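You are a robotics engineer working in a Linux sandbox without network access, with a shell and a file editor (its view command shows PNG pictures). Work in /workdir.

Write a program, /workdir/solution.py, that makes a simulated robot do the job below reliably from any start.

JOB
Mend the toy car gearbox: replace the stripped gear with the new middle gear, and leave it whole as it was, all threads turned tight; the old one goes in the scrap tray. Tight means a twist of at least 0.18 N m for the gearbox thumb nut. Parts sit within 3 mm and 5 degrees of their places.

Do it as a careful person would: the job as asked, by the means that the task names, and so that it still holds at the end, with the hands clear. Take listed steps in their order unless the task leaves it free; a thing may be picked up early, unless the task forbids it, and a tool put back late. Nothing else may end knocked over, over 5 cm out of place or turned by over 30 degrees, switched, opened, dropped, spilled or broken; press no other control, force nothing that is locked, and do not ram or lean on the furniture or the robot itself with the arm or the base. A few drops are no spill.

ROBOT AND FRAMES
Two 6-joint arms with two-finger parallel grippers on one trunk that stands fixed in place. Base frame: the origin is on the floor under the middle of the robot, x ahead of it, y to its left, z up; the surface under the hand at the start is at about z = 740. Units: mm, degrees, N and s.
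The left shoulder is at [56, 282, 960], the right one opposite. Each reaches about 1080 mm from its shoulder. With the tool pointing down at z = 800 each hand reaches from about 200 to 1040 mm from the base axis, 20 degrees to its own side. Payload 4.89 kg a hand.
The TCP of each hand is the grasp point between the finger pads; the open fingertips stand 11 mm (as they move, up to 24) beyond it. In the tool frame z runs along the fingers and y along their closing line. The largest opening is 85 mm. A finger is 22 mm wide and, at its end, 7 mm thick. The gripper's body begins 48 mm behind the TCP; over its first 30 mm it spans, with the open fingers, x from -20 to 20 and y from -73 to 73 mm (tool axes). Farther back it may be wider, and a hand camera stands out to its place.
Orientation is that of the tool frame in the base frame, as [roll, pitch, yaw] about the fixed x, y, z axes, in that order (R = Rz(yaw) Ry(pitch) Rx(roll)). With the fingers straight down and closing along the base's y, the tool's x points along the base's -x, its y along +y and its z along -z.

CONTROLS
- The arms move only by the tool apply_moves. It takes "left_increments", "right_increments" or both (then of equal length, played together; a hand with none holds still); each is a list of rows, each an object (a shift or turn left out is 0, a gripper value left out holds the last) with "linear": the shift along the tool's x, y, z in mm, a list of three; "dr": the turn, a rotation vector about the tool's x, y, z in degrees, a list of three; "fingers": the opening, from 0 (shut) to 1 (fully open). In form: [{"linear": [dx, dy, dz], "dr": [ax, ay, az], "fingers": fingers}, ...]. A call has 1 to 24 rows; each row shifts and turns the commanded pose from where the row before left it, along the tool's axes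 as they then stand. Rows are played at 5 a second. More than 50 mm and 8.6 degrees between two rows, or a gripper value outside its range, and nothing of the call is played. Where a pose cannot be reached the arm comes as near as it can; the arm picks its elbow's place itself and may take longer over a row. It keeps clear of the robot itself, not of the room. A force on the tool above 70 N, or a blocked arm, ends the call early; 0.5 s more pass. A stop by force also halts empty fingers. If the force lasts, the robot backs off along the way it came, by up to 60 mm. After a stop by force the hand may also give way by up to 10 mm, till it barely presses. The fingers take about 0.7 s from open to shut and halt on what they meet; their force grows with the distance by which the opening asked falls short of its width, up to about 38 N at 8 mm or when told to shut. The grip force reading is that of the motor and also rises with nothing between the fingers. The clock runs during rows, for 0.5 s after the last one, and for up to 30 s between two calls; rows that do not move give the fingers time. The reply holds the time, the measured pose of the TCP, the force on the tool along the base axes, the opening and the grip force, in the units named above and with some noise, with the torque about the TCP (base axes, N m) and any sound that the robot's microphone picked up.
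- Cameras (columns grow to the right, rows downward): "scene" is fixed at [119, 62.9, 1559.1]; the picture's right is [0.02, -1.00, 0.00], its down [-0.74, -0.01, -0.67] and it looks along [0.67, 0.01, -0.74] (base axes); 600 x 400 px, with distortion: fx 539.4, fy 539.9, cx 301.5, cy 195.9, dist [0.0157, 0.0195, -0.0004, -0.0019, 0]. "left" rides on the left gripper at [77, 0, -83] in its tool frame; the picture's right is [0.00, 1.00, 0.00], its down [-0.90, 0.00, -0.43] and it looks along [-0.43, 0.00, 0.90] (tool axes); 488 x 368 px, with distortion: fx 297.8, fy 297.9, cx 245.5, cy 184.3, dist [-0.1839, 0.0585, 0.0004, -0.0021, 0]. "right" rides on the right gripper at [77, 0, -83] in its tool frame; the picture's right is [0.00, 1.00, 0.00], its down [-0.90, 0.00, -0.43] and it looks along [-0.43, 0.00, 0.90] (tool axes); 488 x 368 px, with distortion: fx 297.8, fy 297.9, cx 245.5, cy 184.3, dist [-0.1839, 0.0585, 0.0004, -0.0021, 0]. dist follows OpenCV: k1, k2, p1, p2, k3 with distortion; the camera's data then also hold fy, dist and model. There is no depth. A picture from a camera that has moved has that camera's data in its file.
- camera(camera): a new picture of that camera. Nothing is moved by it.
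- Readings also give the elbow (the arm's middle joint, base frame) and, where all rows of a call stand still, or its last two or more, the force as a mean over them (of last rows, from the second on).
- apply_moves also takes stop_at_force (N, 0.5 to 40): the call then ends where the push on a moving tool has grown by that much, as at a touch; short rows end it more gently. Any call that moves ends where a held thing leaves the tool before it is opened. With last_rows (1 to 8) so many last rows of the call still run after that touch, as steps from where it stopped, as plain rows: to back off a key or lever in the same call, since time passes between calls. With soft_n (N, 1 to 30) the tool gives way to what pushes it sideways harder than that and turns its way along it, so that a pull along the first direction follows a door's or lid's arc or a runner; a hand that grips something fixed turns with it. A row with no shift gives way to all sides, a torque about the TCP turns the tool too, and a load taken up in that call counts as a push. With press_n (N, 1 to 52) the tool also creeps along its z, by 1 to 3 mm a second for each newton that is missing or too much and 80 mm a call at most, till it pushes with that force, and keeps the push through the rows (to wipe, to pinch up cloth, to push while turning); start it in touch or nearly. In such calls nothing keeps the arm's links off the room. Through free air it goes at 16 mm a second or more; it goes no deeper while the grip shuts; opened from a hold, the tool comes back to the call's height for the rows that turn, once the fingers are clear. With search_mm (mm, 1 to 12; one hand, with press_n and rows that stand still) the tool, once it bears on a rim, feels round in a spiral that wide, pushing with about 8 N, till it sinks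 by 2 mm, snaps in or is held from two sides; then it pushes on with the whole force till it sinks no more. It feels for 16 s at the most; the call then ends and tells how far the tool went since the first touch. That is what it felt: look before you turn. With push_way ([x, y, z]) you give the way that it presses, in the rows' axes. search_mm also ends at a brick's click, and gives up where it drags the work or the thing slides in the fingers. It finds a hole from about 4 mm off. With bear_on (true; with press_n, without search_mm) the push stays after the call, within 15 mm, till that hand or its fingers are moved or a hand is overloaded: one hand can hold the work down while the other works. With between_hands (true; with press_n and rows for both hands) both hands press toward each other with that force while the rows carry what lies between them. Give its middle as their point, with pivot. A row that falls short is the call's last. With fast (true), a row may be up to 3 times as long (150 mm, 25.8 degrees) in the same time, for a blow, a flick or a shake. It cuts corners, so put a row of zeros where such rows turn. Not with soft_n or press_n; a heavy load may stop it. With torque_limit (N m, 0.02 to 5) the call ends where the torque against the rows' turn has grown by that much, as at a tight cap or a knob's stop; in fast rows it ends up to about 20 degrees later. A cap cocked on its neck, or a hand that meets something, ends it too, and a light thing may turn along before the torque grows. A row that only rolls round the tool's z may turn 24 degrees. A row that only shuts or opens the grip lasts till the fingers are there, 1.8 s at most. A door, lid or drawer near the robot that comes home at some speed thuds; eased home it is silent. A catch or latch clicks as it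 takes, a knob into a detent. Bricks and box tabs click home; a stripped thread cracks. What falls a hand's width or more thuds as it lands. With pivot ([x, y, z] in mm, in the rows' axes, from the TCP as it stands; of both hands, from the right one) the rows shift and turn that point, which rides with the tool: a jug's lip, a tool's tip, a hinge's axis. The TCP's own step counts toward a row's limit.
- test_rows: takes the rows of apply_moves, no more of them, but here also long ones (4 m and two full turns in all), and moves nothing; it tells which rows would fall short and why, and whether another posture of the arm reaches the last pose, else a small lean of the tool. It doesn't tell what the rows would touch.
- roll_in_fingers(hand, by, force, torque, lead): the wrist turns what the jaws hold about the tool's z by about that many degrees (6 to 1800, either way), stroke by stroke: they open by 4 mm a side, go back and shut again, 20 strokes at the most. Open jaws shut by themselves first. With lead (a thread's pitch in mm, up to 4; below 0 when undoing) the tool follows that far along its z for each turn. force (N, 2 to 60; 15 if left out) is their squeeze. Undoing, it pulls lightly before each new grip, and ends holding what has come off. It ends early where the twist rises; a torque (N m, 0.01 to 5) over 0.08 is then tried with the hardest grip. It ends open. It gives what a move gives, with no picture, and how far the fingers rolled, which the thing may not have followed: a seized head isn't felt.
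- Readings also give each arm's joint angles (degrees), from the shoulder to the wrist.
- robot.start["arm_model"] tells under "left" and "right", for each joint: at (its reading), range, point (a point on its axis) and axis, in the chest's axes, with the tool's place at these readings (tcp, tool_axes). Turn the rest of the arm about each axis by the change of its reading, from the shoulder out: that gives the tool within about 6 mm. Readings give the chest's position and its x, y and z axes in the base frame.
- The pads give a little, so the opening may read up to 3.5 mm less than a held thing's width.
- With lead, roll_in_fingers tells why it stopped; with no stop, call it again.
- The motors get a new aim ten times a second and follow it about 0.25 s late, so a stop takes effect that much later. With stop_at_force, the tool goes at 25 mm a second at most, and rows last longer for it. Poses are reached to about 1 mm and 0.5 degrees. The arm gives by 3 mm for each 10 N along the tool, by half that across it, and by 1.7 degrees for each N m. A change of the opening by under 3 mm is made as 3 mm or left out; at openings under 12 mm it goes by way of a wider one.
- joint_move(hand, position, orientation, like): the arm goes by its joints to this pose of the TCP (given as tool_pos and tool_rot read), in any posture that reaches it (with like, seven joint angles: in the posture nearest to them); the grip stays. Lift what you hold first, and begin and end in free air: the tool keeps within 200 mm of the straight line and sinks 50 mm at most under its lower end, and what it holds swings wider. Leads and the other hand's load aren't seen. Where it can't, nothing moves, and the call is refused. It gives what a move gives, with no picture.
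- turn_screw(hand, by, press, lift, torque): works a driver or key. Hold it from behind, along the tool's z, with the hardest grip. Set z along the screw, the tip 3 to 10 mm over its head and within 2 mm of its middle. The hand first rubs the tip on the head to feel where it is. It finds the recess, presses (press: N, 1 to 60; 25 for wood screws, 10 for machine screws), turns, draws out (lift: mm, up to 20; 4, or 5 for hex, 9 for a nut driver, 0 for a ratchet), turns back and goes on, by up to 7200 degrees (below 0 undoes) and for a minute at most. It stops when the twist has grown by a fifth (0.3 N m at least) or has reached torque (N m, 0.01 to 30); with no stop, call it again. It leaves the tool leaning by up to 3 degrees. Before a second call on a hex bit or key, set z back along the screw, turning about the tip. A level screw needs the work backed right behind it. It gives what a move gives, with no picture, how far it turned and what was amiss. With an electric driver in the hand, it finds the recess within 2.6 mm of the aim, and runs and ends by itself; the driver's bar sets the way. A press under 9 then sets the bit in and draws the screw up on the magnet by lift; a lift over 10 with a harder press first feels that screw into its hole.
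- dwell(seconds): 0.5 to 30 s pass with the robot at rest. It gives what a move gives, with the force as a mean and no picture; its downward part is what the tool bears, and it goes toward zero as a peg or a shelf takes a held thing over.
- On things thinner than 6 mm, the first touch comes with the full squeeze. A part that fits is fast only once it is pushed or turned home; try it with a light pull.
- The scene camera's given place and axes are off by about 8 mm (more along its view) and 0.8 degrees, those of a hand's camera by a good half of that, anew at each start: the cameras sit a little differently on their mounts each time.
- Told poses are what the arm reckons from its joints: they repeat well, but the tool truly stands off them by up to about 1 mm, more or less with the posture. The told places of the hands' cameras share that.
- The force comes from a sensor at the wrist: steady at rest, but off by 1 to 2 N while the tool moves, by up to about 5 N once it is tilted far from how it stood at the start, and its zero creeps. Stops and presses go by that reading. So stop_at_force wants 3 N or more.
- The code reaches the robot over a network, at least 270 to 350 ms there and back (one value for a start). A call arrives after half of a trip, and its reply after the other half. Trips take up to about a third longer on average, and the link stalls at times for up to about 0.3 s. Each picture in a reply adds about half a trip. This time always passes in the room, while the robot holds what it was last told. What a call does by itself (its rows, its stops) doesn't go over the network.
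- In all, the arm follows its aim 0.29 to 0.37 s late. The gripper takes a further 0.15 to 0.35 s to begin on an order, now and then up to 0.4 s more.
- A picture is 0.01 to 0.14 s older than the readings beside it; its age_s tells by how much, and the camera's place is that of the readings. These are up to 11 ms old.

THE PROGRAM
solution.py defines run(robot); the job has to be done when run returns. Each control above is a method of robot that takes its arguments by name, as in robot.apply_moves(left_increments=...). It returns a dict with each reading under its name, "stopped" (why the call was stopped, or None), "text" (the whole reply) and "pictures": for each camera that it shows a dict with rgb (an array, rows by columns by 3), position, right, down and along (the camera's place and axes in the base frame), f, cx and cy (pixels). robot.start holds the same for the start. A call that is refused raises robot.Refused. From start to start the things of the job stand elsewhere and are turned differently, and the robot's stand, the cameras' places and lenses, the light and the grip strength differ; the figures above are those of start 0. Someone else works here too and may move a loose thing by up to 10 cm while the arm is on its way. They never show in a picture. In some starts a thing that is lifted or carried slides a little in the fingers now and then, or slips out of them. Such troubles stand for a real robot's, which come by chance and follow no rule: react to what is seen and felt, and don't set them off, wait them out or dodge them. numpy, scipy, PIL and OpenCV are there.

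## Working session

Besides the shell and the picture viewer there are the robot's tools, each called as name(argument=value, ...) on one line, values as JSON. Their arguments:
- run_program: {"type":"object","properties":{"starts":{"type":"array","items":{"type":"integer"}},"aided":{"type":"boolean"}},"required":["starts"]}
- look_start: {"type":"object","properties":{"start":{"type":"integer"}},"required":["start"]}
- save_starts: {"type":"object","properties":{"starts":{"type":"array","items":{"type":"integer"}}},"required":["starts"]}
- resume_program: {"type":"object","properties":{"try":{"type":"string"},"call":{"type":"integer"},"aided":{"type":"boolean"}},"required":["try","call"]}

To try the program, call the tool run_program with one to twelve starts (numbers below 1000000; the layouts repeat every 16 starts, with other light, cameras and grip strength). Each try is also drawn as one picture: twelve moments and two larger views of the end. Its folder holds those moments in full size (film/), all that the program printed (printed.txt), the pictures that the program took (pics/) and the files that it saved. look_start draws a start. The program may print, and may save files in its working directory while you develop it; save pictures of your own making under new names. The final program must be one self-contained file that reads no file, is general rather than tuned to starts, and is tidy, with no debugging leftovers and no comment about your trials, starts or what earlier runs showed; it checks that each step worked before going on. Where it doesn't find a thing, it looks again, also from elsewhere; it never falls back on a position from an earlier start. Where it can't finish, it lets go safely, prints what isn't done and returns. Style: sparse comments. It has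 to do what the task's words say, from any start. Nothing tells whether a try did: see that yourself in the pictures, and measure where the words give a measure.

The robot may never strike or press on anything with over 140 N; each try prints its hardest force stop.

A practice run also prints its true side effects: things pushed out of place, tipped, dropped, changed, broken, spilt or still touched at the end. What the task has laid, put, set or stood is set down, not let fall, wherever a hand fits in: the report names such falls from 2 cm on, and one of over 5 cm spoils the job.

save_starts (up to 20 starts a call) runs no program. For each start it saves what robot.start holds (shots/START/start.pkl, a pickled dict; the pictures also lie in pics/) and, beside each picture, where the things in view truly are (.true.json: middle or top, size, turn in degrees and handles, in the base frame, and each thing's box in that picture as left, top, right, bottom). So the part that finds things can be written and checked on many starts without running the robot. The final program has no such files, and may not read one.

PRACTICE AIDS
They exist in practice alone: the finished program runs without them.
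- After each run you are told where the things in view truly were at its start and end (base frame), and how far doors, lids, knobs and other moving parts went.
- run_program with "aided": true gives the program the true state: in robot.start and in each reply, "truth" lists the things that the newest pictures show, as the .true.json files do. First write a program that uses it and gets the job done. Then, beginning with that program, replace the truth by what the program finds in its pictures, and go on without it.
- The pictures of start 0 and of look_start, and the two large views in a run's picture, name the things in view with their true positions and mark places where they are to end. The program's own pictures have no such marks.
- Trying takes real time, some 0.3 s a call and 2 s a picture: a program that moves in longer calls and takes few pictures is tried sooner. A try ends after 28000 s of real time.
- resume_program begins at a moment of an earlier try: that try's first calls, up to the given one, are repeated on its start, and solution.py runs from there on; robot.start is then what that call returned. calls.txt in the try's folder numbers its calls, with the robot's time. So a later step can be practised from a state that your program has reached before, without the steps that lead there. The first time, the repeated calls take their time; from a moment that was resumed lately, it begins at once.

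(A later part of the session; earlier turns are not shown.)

```bash
cd /workdir && ls && ls src dev && wc -l src/*.py && cat dev/build.sh && cat src/a_head.py src/b_hand.py
```

```text
dev
pics
runs
shots
solution.py
src
start0
dev:
brief.py
build.sh
c1.py
cam.py
e1.py
e10.py
e2.py
e3.py
e4.py
e5.py
e6.py
e7.py
e8.py
e9.py
exp.sh
held.py
lib.py
mont.py
moves.py
reach.py
src_v1
stats.py
xlib.py

src:
a_head.py
b_hand.py
c_view.py
d_models.py
e_fit.py
f_bench.py
g_job.py
y_hooks.py
z_debug.py
   90 src/a_head.py
  183 src/b_hand.py
   83 src/c_view.py
  119 src/d_models.py
  150 src/e_fit.py
  107 src/f_bench.py
  553 src/g_job.py
   44 src/y_hooks.py
   47 src/z_debug.py
 1376 total
#!/bin/bash
# build.sh final | build.sh [inject probability] [seed]
cd /workdir/src
if [ "$1" = final ]; then cat [a-x]_*.py > ../solution.py; else cat [a-z]_*.py | sed "s/@INJECT@/${1:-0}/; s/@SEED@/${2:-0}/" > ../solution.py; fi
cd ..; python3 -c "import solution" && wc -l solution.py
"""Replace the stripped middle gear of the toy car gearbox. Units: mm, degrees, N."""
from dataclasses import dataclass

import cv2
import numpy as np
from scipy import ndimage
from scipy.spatial.transform import Rotation

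TABLE = 740.0
UP = np.array([0.0, 0.0, 1.0])


class Trouble(Exception):
    """The job cannot go on."""


class Setback(Exception):
    """A step failed and can be tried again."""


def wrap(angle, period=360.0):
    return (angle + period / 2) % period - period / 2


def way(yaw):
    yaw = np.radians(yaw)
    return np.stack([np.cos(yaw), np.sin(yaw)], -1)


def turned(rotvec):
    return Rotation.from_rotvec(rotvec, degrees=True).as_matrix()


def rotvec(axes):
    return Rotation.from_matrix(axes).as_rotvec(degrees=True)


def down(yaw):
    """Axes of a tool that points down, with its camera toward yaw."""
    c, s = way(yaw)
    return np.array([[c, s, 0], [s, -c, 0], [0, 0, -1.0]])


def lean_of(axes):
    """The turn that takes the upright onto the line of these axes' z."""
    z = axes[:, 2] * (1 if axes[2, 2] >= 0 else -1)
    return np.degrees(np.cross(UP, z) / np.sinc(np.arccos(min(z[2], 1)) / np.pi))


def yaw_of(axes):
    x, y, _ = turned(-lean_of(axes)) @ axes[:, 0]
    return np.degrees(np.arctan2(y, x))


def at(xy, z):
    xy = np.asarray(xy, float)[..., :2]
    return np.concatenate([xy, np.broadcast_to(np.asarray(z, float)[..., None], xy.shape[:-1] + (1,))], -1)


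def apart(a, b):
    return np.linalg.norm(np.asarray(a)[..., :2] - np.asarray(b)[..., :2], axis=-1)


@dataclass
class Pose:
    """A frame, or a stack of frames."""
    origin: np.ndarray
    axes: np.ndarray

    @staticmethod
    def flat(xy, yaw, z=TABLE):
        return Pose(at(xy, z), turned(UP * yaw))

    @property
    def yaw(self):
        return yaw_of(self.axes)

    @property
    def tilt(self):
        return np.degrees(np.arccos(np.clip(self.axes[2, 2], -1, 1)))

    def place(self, points):
        return np.asarray(points, float) @ self.axes.swapaxes(-1, -2) + (self.origin[:, None] if self.origin.ndim > 1 else self.origin)

    def inverse(self):
        return Pose(-self.origin @ self.axes, self.axes.T)

    def __matmul__(self, other):
        return Pose(self.place(other.origin), self.axes @ other.axes)



# ---------------------------------------------------------------- arms

UPPER_ARM, FOREARM, WRIST_ASIDE, WRIST_OUT, WRIST_UP, SHOULDER_Z = 425.0, 392.0, 134.0, 100.0, 242.0, 960.0
WRIST_RANGE = 168.0
STRETCH = 45.0  # reach gained by leaning the tool outward
FULL_GAP = 85.0
GIVE = np.array([0.15, 0.15, 0.3])  # mm per N


class Hand:
    """One arm, pointing down. Rows add to the commanded pose, so that pose is tracked here."""

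    def __init__(self, robot, name):
        self.robot, self.name, self.reply = robot, name, robot.start
        self.side = 1 if name == 'left' else -1
        self.base = np.array(robot.start['arm_model'][name]['point'][0][:2], float)
        self.aim, self.aim_axes = self.pose.origin, self.pose.axes
        self.lean = np.zeros(3)
        self.mount = np.zeros(6)  # how the camera sits off its told place
        self.calibrated = False
        self.load = None
        self.idle_force = np.zeros(3)

    def read(self, key):
        return np.array(self.reply[f'{self.name}_{key}'], float)

    @property
    def pose(self):
        return Pose(self.read('tool_pos'), Rotation.from_euler('xyz', self.read('tool_rot'), degrees=True).as_matrix())

    @property
    def yaw(self):
        return yaw_of(self.aim_axes)

    @property
    def gap(self):
        return float(self.read('finger_gap'))

    @property
    def force(self):
        return self.read('mean force' if f'{self.name}_mean force' in self.reply else 'wrist_force')

    @property
    def push(self):
        """How hard the tool presses down; negative while it pulls up."""
        return self.force[2] - self.idle_force[2]

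    @property
    def twist(self):
        return self.read('ft_torque')[2]

    def heading(self, point):
        """Direction of the arm's plane when the tool is at point."""
        d = np.asarray(point)[..., :2] - self.base
        aside = np.arcsin(np.minimum(WRIST_ASIDE / np.linalg.norm(d, axis=-1), 1))
        return np.degrees(np.arctan2(d[..., 1], d[..., 0]) + self.side * aside)

    def wrist(self, point, yaw):
        return wrap(yaw - 180 - self.heading(point))

    def wrist_yaw(self, point, wrist):
        return self.heading(point) + 180 + wrist

    @staticmethod
    def radius(z):
        """How far from its base the arm holds the tool upright at height z without being stretched out."""
        out = np.sqrt((UPPER_ARM + FOREARM - 8) ** 2 - (z + WRIST_UP - SHOULDER_Z) ** 2)
        return np.hypot(out + WRIST_OUT, WRIST_ASIDE)

    def spare(self, point, z=830.0):
        """Reach to spare at point; negative where it is too far or too near."""
        r = apart(point, self.base)
        return np.minimum(self.radius(z) - r, r - 300)

    def within_reach(self, point, stretch=0.0):
        d = point[:2] - self.base
        return at(self.base + d * min(1, (self.radius(point[2]) + stretch) / np.linalg.norm(d)), point[2])

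    def lean_at(self, point):
        """The tool's lean at point: the one asked for, and outward where the arm is too short."""
        short = np.clip(apart(point, self.base) - self.radius(point[2]) - 4, 0, STRETCH)
        return self.lean + np.cross(at(way(self.heading(point)), 0), UP) * np.degrees(short / WRIST_UP)

    def pose_at(self, point, yaw):
        return Pose(point, turned(self.lean_at(point)) @ down(yaw))

    def underside(self, tool):
        """Points along the bottom of the wrist, forearm and upper arm for this pose of the tool."""
        bend = tool.place([0, 0, -WRIST_UP])
        ahead = at(way(self.heading(bend)), 0)
        inward = self.side * np.cross(ahead, UP)
        shoulder = at(self.base, SHOULDER_Z)
        out, up = (bend - shoulder) @ ahead - WRIST_OUT, bend[2] - SHOULDER_Z
        far = np.hypot(out, up)
        rise = np.arctan2(up, out) + np.arccos(min((UPPER_ARM ** 2 + far ** 2 - FOREARM ** 2) / (2 * UPPER_ARM * far), 1))
        elbow = shoulder + UPPER_ARM * (np.cos(rise) * ahead + np.sin(rise) * UP)
        wrist = shoulder + out * ahead + up * UP
        middle = np.vstack([np.linspace(shoulder, elbow, 16) + 138 * inward, np.linspace(elbow, wrist, 14),
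                            np.linspace(wrist, wrist + WRIST_ASIDE * inward, 4)])
        return np.vstack([middle - 55 * UP] + [middle - 30 * UP + 50 * d for d in (ahead, -ahead, inward, -inward)])

    def play(self, rows, **options):
        """Play rows in as few calls as possible. Returns why the arm stopped early, if it did."""
        for first in range(0, len(rows), 24):
            chunk = rows[first:first + 24]
            self.reply = self.robot.apply_moves(**{f'{self.name}_increments': chunk}, **options)
            self.track(chunk)
            if self.load and self.gap < self.load.width - 6:
                part = self.unload()
                part.astray = True
                raise Setback(f'the {part.name} slipped out of the fingers')
            if self.reply['stopped']:
                return self.reply['stopped']
        return None

    def unload(self):
        part, self.load = self.load, None
        pose, part.grip = self.pose @ part.grip, None
        part.pose = Pose.flat(pose.origin, pose.yaw)
        return part

    def track(self, rows):
        position, axes = self.pose.origin - GIVE * (self.force - self.idle_force), self.pose.axes
        path = [(self.aim, self.aim_axes)]
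        for row in rows:
            p, r = path[-1]
            shift, turn = np.array(row.get('linear', [0, 0, 0])), np.array(row.get('dr', [0, 0, 0]))
            shares = np.linspace(0, 1, 41)[1:] if self.reply['stopped'] else [1]
            path += [(p + r @ shift * k, r @ turned(turn * k)) for k in shares]
        p, r = path[-1]
        if self.reply['stopped']:
            p, r = min(path, key=lambda q: np.linalg.norm(q[0] - position) + np.linalg.norm(rotvec(q[1].T @ axes)))
        shift, turn = position - p, rotvec(r.T @ axes)
        self.aim = p + shift * (1 if np.linalg.norm(shift) > 2.5 else 0.2)
        self.aim_axes = r @ turned(turn * (1 if np.linalg.norm(turn) > 2.5 else 0.2))

    def go(self, *stops, step=40.0, gap=None, still=1, **options):
        """Straight lines through stops, each a (point, yaw)."""
        p, r, rows = self.aim, self.aim_axes, []
        first = np.r_[p, self.wrist_yaw(p, self.wrist(p, self.yaw)), lean_of(r)]
        for point, yaw in stops:
            wrist = np.clip(self.wrist(point, yaw), -WRIST_RANGE - 4, WRIST_RANGE + 4)
            last = np.r_[point, self.wrist_yaw(point, wrist), self.lean_at(point)]
            n = int(np.ceil(max(np.linalg.norm((last - first)[:3]) / step, np.linalg.norm((last - first)[3:]) / 8, 1e-3)))
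            for stop in np.linspace(first, last, n + 1)[1:]:
                q, axes = stop[:3], turned(stop[4:]) @ down(stop[3])
                rows.append({'linear': (r.T @ (q - p)).tolist(), 'dr': rotvec(r.T @ axes).tolist()})
                p, r = q, axes
            first = last
        if gap is not None:
            rows[0]['fingers'] = gap / FULL_GAP
        return self.play(rows + [{}] * still, **options)

    def shift(self, by, **options):
        return self.go((self.aim + by, self.yaw), **options)

    def feel(self, by, step=2.0):
        """Shift by that much, or till something is touched."""
        return self.shift(by, step=step, still=2, stop_at_force=4)

    def steer(self, grip, target):
        """Bring what sits at grip in the tool's frame over the target pose, correcting by the readings."""
        for gain in (1, 1, 0.6):
            now = self.pose @ grip
            turn = wrap(target.yaw - now.yaw)
            if apart(now.origin, target.origin) < 0.35 and abs(turn) < 0.3:
                break
            aim = at(target.origin + turned(UP * turn) @ (self.aim - now.origin), self.aim[2])
            self.go((self.aim + gain * (aim - self.aim), self.yaw + gain * turn), step=10)

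    def look(self):
        return View(self, self.robot.camera(camera=self.name)['pictures'][self.name])

    def fingers(self, gap):
        self.play([{'fingers': gap / FULL_GAP}, {}, {}])


def roll_rows(angle, step=24.0):
    """Rows that turn the tool clockwise as seen from above."""
    n = int(np.ceil(abs(angle) / step))
    return [{'dr': [0, 0, float(angle / n)]} for _ in range(n)]
```

```bash
cd /workdir && cat src/c_view.py src/d_models.py src/e_fit.py
```

```text
# ---------------------------------------------------------------- pictures

WOOD = np.array([195.0, 160.0, 117.0])
SHADES = dict(dark=(-0.5, -0.4, -0.1), white=(0, 0.3, 0.7), yellow=(0, 1, -1), red=(1, -1, 0), blue=(-0.7, 0, 0.7),
              grey=(-1, 0, 1))


def finger_links(gap):
    """Corners of the fingers' links in the tool's frame."""
    tip, inner = 24.5 - 13.5 * (gap / FULL_GAP) ** 2.6, gap / 2
    links = [[(11, inner, tip), (11, inner + 8, tip), (11, inner, tip - 40), (11, inner + 11, tip - 40)],
             [(13, inner, tip - 38), (13, inner + 16, tip - 38), (14, inner, tip - 60), (14, inner + 28, tip - 52)],
             [(15, inner + 10, tip - 48), (15, inner + 26, tip - 48), (15, 70, -58), (15, 10, -60)]]
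    return [np.array([(sx * x, side * y, z) for x, y, z in link for sx in (-1, 1)]) for link in links for side in (-1, 1)]


def ramp(value, low, high):
    return np.clip((value - low) / (high - low), 0, 1)


class View:
    """A hand camera's picture, with its colours balanced on the table's wood and the fingers masked out."""

    def __init__(self, hand, picture):
        self.hand = hand
        u, _, v = np.linalg.svd(np.array([picture['right'], picture['down'], picture['along']], float).T)
        self.told = np.array(picture['position'], float), u @ v
        self.focal = np.array([picture['f'], picture.get('fy', picture['f'])], float)
        self.middle = np.array([picture['cx'], picture['cy']], float)
        self.dist = np.array(picture.get('dist', np.zeros(5)), float)
        self.tool = hand.pose
        rgb = cv2.GaussianBlur(np.asarray(picture['rgb'], np.float32), (0, 0), 0.6) + 4
        self.clear = np.ones(rgb.shape[:2], np.uint8)
        for link in finger_links(hand.gap):
            self.hide(self.tool.place(link), 3 if hand.calibrated else 16)
        r, g, b = np.log(rgb).transpose(2, 0, 1)
        wood = (self.clear > 0) & (abs(r - g - 0.2) < 0.13) & (abs(g - b - 0.32) < 0.13) & (g > 4.3)
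        self.rgb = rgb * (WOOD / np.median(rgb[wood], 0)).astype(np.float32) if wood.mean() > 0.03 else rgb
        self.colours = self.classify(self.rgb)
        self.shades = {name: self.rgb @ np.float32(mix) for name, mix in SHADES.items()}
        self.shades['khaki'] = 60 * self.colours['khaki']

    def hide(self, corners, margin):
        hull = cv2.convexHull(np.clip(self.project(corners, widest=np.inf), -2000, 2000).round().astype(np.int32))
        cv2.fillConvexPoly(self.clear, hull, 0)
        cv2.polylines(self.clear, [hull], True, 0, 2 * margin)

    @staticmethod
    def classify(rgb):
        r, g, b = np.log(rgb).transpose(2, 0, 1)
        warm, light = r - b, rgb.sum(2) / WOOD.sum()
        plain = ramp(abs(warm), 0.34, 0.2)
        red, yellow = ramp(r - g, 0.4, 0.6), ramp(g - b, 0.5, 0.66) * ramp(r - g, 0.42, 0.3)
        wood = ramp(warm, 0.2, 0.32) * ramp(r - g, 0.02, 0.1) * ramp(light, 0.35, 0.5) * (1 - red) * (1 - yellow)
        colours = dict(red=red, yellow=yellow, wood=wood, plain=plain, blue=ramp(warm, -0.3, -0.5),
                       khaki=ramp(0.47 * (g - b) - (r - g), -0.02, 0.02) * ramp(warm, 0.2, 0.35) * (1 - yellow),
                       white=plain * ramp(light, 0.8, 1.1), paper=plain * ramp(light, 0.6, 0.9),
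                       dark=ramp(light, 0.75, 0.55) * ramp(abs(warm), 0.6, 0.4))
        return {name: image.astype(np.float32) for name, image in colours.items()}

    def camera(self, nudge=0.0):
        centre, axes = self.told
        mount = self.hand.mount + nudge
        return centre + axes @ mount[:3], axes @ turned(mount[3:])

    def project(self, points, nudge=0.0, widest=2.5):
        centre, axes = self.camera(nudge)
        local = (points - centre) @ axes
        x, y = np.moveaxis(local[..., :2] / np.maximum(local[..., 2:], 1.0), -1, 0)
        outside = x * x + y * y > widest
        k1, k2, p1, p2, k3 = self.dist
        r2 = np.minimum(x * x + y * y, 2.5)
        k = 1 + r2 * (k1 + r2 * (k2 + r2 * k3))
        bent = np.stack([x * k + 2 * p1 * x * y + p2 * (r2 + 2 * x * x),
                         y * k + p1 * (r2 + 2 * y * y) + 2 * p2 * x * y], -1)
        return np.where(outside[..., None], -1e4, bent * self.focal + self.middle)

    def sample(self, image, pixels):
        """The image's values at the pixels, and which of them show the scene."""
        where = np.moveaxis(pixels[..., ::-1], -1, 0)
        return ndimage.map_coordinates(image, where, order=1), ndimage.map_coordinates(self.clear, where, order=0) > 0


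# ---------------------------------------------------------------- what the things look like

@dataclass
class Edge:
    """An outline that runs anticlockwise round something that is strong in one shade."""
    points: np.ndarray
    tangents: np.ndarray
    shade: str
    top: float
    bottom: float

    @staticmethod
    def along(corners, shade, top, bottom=None, spacing=1.5):
        ring = np.vstack([corners, corners[:1]])
        run = np.r_[0, np.cumsum(apart(ring[1:], ring[:-1]))]
        marks = np.linspace(0, run[-1], int(round(run[-1] / spacing)), endpoint=False)
        before, points, after = (np.stack([np.interp(marks + d, run, c, period=run[-1]) for c in ring.T], -1)
                                 for d in (-0.3, 0, 0.3))
        return Edge(points, (after - before) / apart(after, before)[:, None], shade, top, top if bottom is None else bottom)

    def seen_from(self, eye):
        """Points and tangents of the silhouette: a wall that faces the eye ends at its bottom."""
        d = eye[:2] - self.points
        facing = d[:, 0] * self.tangents[:, 1] > d[:, 1] * self.tangents[:, 0]
        return at(self.points, np.where(facing, self.bottom, self.top)), at(self.tangents, 0)


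@dataclass
class Model:
    edges: list
    patches: list  # (colour, weight, height, points): where a colour is expected; weight < 0 where it is not
    period: float = 360.0  # the turn after which it looks the same; 0 if it is round


def circle(radius, centre=(0, 0), n=24):
    return np.array(centre) + radius * way(np.arange(n) * 360 / n)


def oblong(length, width, corner=0.1):
    return np.vstack([np.array([sx * (length / 2 - corner), sy * (width / 2 - corner)]) + corner * way(np.arange(0, 91, 15) + 90 * k)
                      for k, (sx, sy) in enumerate([(1, 1), (-1, 1), (-1, -1), (1, -1)])])


def border(length, width, spacing):
    return Edge.along(oblong(length, width), '', 0, spacing=spacing).points


def grid(xs, ys):
    return np.stack(np.meshgrid(xs, ys, indexing='ij'), -1).reshape(-1, 2)


def toothed(count, flank, centre=(0, 0), phase=0.0):
    """A gear's outline; flank holds (radius, half width) from root to tip."""
    side = [(r, np.degrees(half / r)) for r, half in flank]
    tooth = [(r, -a) for r, a in side] + side[::-1]
    return np.array(centre) + np.array([r * way(a + phase + 360 * k / count) for k in range(count) for r, a in tooth])


STUDS = np.array([[0, 40.0], [0, -40.0]])
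FIRST_PIN, MIDDLE_PIN, DRIVE_PIN, MOTOR = (np.array([x, 0.0]) for x in (-25, 13, 51, -63))
WHEEL_FLANK = [(25.5, 1.9), (28, 1.3), (30, 0.5)]
PINION_FLANK = [(7.5, 1.3), (10, 1.3), (12, 0.4)]
TOOTH = 360 / 28


def wheel(shade, top, bottom=None, centre=(0, 0)):
    return Edge.along(toothed(28, WHEEL_FLANK, centre), shade, top, bottom)


def pinion(shade):
    return Edge.along(toothed(10, PINION_FLANK, phase=18), shade, 20)


def bore(shade, top, centre=(0, 0), radius=3.0):
    return Edge.along(circle(radius, centre)[::-1], shade, top, spacing=0.8)


def nut_edges(top, centre=(0, 0)):
    return [Edge.along(circle(12.3, centre), 'yellow', top), bore('yellow', top, centre)]


def case(top):
    return Edge.along(oblong(178, 104, 4), 'dark', top, 0, spacing=2.5)


def rings(*radii):
    return np.vstack([circle(radius, n=16) for radius in radii])


def gear_patches(colour):
    return [(colour, 1, 4, rings(16, 23, 27)), (colour, -1, 4, rings(32, 36))]


def case_patches(top):
    return [('dark', 1, top, grid([-82, -35, 25, 82], [-45, -30, 30, 45])), ('dark', -1, top, border(192, 118, 25))]


HUB = ('red', 1, 55, circle(7, DRIVE_PIN, 6))
CLOSED_BOX = Model([case(45), *nut_edges(62, STUDS[0]), *nut_edges(62, STUDS[1])],
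                   [('yellow', 1.5, 58, np.vstack([circle(7, stud, 5) for stud in STUDS])), HUB, *case_patches(45)])
COVERED_BOX = Model([case(45), bore('red', 56, DRIVE_PIN)], [HUB, *case_patches(45)])
OPEN_BOX = Model([case(6)], [('blue', 1, 16, FIRST_PIN + 20 * way(np.arange(90, 271, 20))), *case_patches(6)])
COVER = Model([case(39), *(bore('white', 39, stud, 3.5) for stud in STUDS)],
              [('dark', 1, 39, grid([-20, 20, 70], [-15, 15])), *case_patches(39)])
NUT = Model(nut_edges(17), [('yellow', 1, 10, rings(7, 11)), ('yellow', -1, 10, rings(16, 20))], 0)
NEW_GEAR = Model([wheel('white', 8), pinion('white'), bore('white', 20)], gear_patches('white'), 180)
LONE_GEAR = Model([], [('white', 1, 8, rings(17, 23)), ('white', -1, 8, rings(37)), ('wood', 1, 4, rings(40))])
OLD_GEAR = Model([wheel('khaki', 8, 0)], gear_patches('khaki'), TOOTH)
DRIVE_GEAR = Model([wheel('red', 8), bore('red', 28)], gear_patches('red'), TOOTH)
TRAY = Model([Edge.along(oblong(105, 130, 10), 'grey', 22, spacing=3)],
             [('plain', 1, 20, border(88, 113, 20)), ('white', -0.3, 4, border(60, 80, 40)),
              ('wood', 1.5, 14, border(126, 151, 18))], 180)
LEAFLET_HEIGHT, LEAFLET_LEAN, LEAFLET_WIDTH = 265.0, 0.51, 420.0
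LEAFLET = Model([], [(colour, weight, z, grid(xs, [(z or -24) * LEAFLET_LEAN])) for colour, weight, z, xs in (
    ('wood', 1, 0, np.linspace(-200, 200, 13)), ('paper', 1, 12, np.linspace(-200, 200, 14)), ('paper', -0.3, 12, [-224, 224]),
    ('dark', 1, 60, [-175, -150, -125, 35, 55, 80, 125, 150, 180]), ('paper', 0.6, 104, np.linspace(-200, 200, 10)),
    ('blue', 0.3, 184, [-60, -35]), ('red', 0.3, 180, [140, 165]))])


# ---------------------------------------------------------------- finding things

def colour_map(views, colour, points):
    """From -1 (not this colour) to 1 at each point; near 0 where no view shows it."""
    total, count = 0.0, 0.2
    for view in views:
        value, seen = view.sample(view.colours[colour], view.project(points))
        total, count = total + (2 * value - 1) * seen, count + seen
    return total / count


def search(views, model, middle, span, cell, yaws, z=TABLE, allowed=None):
    """The flat pose within span of middle whose patches match best, and its score (1 at most)."""
    n = np.ceil(np.broadcast_to(span, 2) / cell).astype(int)
    pad = int(max(apart(points, (0, 0)).max() for *_, points in model.patches) / cell) + 2
    cells = np.stack(np.meshgrid(*(middle[k] + cell * np.arange(-n[k] - pad, n[k] + pad + 1) for k in (0, 1)), indexing='ij'), -1)
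    maps = {key: colour_map(views, key[0], at(cells, z + key[1])).astype(np.float32)
            for key in {(colour, height) for colour, _, height, _ in model.patches}}
    places = cells[pad:-pad, pad:-pad]
    barred = 0 if allowed is None else 9 * ~allowed[cells_of(places)]
    found = None, -np.inf
    for yaw in yaws:
        score = np.zeros(places.shape[:2], np.float32)
        for colour, weight, height, points in model.patches:
            for i, j in np.round(points @ turned(UP * yaw)[:2, :2].T / cell).astype(int) + pad:
                score += maps[colour, height][i:i + score.shape[0], j:j + score.shape[1]] * (weight / len(points))
        score = ndimage.uniform_filter(score, 3) / sum(abs(patch[1]) for patch in model.patches) - barred
        peak = np.unravel_index(score.argmax(), score.shape)
        if score[peak] > found[1]:
            found = Pose.flat(places[peak], yaw, z), float(score[peak])
    return found


def nudged(pose, change, frame=None):
    """The pose shifted along and turned about the axes of frame, which by default stands upright at its origin."""
    frame = frame or Pose(pose.origin, np.eye(3))
    local, turn = frame.inverse() @ pose, turned(change[..., 3:6])
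    return Pose(frame.place(change[..., :3] + turn @ local.origin), frame.axes @ turn @ local.axes)


def spread(x=0, y=0, z=0, roll=0, pitch=0, yaw=0):
    """All combinations of these changes."""
    return np.stack(np.meshgrid(x, y, z, roll, pitch, yaw), -1).reshape(-1, 6).astype(float)


def steps(half, step):
    return np.arange(-half, half + 1e-6, step)


def best(measure, views, model, pose, changes, frame=None):
    """Of the changed poses, the one that does best by the measure, and its score."""
    poses = nudged(pose, changes, frame)
    scores = measure(views, model, pose, poses)
    return Pose(poses.origin[scores.argmax()], poses.axes[scores.argmax()]), scores.max()


def likeness(views, model, _, poses):
    """How well the patches match."""
    return sum(weight * colour_map(views, colour, poses.place(at(points, height))).mean(1)
               for colour, weight, height, points in model.patches) / sum(abs(patch[1]) for patch in model.patches)


def contrast(views, model, middle, poses):
    """How strongly the outline stands out, for poses near the middle one."""
    scores = 0.0
    for view in views:
        for shade, points, tangents in outline(view, model, middle):
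            outward = across(view, middle, points, tangents)[1] * 1.3
            pixels = view.project(poses.place(points))
            (inside, a), (outside, b) = (view.sample(view.shades[shade], pixels + k * outward) for k in (-1, 1))
            scores = scores + (np.tanh((inside - outside) / 25) * a * b).sum(1)
    return scores


def outline(view, model, pose):
    eye = pose.inverse().place(view.camera()[0])
    return [(edge.shade, *edge.seen_from(eye)) for edge in model.edges]


def across(view, pose, points, tangents):
    """Pixels of outline points and the outward directions there."""
    pixels = view.project(pose.place(points))
    dx, dy = (view.project(pose.place(points + 0.2 * tangents)) - pixels).T
    return pixels, np.stack([-dy, dx], -1) / np.maximum(np.hypot(dx, dy), 1e-9)[:, None]


def edges_near(view, model, pose, reach):
    """For each visible outline point: the point, its outward direction, the pixel of its edge and that edge's weight."""
    offsets = np.arange(-reach - 1.5, reach + 1.6, 0.5)
    found = []
    for shade, points, tangents in outline(view, model, pose):
        pixels, outward = across(view, pose, points, tangents)
        values, seen = view.sample(view.shades[shade], pixels[:, None] + outward[:, None] * offsets[:, None])
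        drop = values[:, :-4] - values[:, 4:]
        peak = (drop * np.exp(-0.5 * (offsets[2:-2] / reach) ** 2))[:, 1:-1].argmax(1) + 1
        a, b, c = (drop[np.arange(len(drop)), peak + k] for k in (-1, 0, 1))
        offset = offsets[peak + 2] + 0.5 * np.clip((a - c) / np.minimum(2 * (a - 2 * b + c), -1e-6), -1, 1)
        parts = points, outward, pixels + outward * offset[:, None], ramp(b, 4, 22)
        found.append([part[seen.all(1)] for part in parts])
    return [np.concatenate(parts) for parts in zip(*found)]


def fit(views, model, pose, freedom=(20, 20, 0, 0, 0, 20), frame=None, reaches=(2.5, 2), mount=(0,) * 6):
    """Pull the model's outline onto the pictures' edges. freedom and mount tell how far the pose and the camera's mount
    may be off. Returns the pose and the share of the visible outline that fits, in the direction where that is least."""
    sigma = np.array([*freedom, *mount], float)
    free, x = np.flatnonzero(sigma), np.zeros(12)
    hand, given, share = views[0].hand, views[0].hand.mount, 0.0
    for reach in reaches:
        found = [edges_near(view, model, nudged(pose, x, frame), reach) for view in views]
        strength = np.concatenate([f[3] for f in found])
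        if len(strength) < 20:
            return pose, 0.0

        def misses(x):
            moved, nudge = nudged(pose, x, frame), given + x[6:] - hand.mount
            return np.concatenate([((view.project(moved.place(points), nudge) - pixels) * outward).sum(1)
                                   for view, (points, outward, pixels, _) in zip(views, found)])

        slopes = np.stack([(misses(x + 0.01 * np.eye(12)[k]) - misses(x)) / 0.01 for k in free], 1)
        for scale in (reach, reach / 2, reach / 4):
            miss = misses(x)
            weighted = slopes.T * (0.3 * strength / (1 + (miss / scale) ** 2) ** 2)
            x[free] -= np.linalg.solve(weighted @ slopes + np.diag(sigma[free] ** -2), weighted @ miss + x[free] / sigma[free] ** 2)
        shifts, good = slopes[:, :2], strength * (abs(misses(x)) < 1.1)
        share = np.linalg.eigvals(np.linalg.solve(shifts.T @ shifts + np.eye(2), shifts.T * good @ shifts)).real.min()
        hand.mount = given + x[6:]
    return nudged(pose, x, frame), float(share)


def refine(views, model, pose):
    """Fit a level pose that is known to a few mm."""
    if model.edges[0].shade in ('dark', 'grey'):
        return fit(views, model, pose, reaches=(8, 5, 3, 2))
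    spins = steps(TOOTH / 2, TOOTH / 8) if model.period else 0
    pose = best(contrast, views, model, pose, spread(steps(3, 0.75), steps(3, 0.75), yaw=spins))[0]
    if model.period > TOOTH:
        pose = fit(views, model, pose, reaches=(2,))[0]
        pose = best(contrast, views, model, pose, spread(yaw=np.arange(-7, 7) * TOOTH))[0]
    return fit(views, model, pose, (20, 20, 0, 0, 0, 20 if model.period else 0))


def tumble(views, model, pose):
    """Let a level pose rise, sink and lean till the patches match best."""
    five = steps(2, 1)
    changes = spread(2 * five, 2 * five, 4 * five, 9 * five, 9 * five, steps(4, 4) if model.period == 360 else 0)
    for scale in (1, 1, 0.5, 0.25):
        pose, score = best(likeness, views, model, pose, changes * scale)
    return pose, score
```

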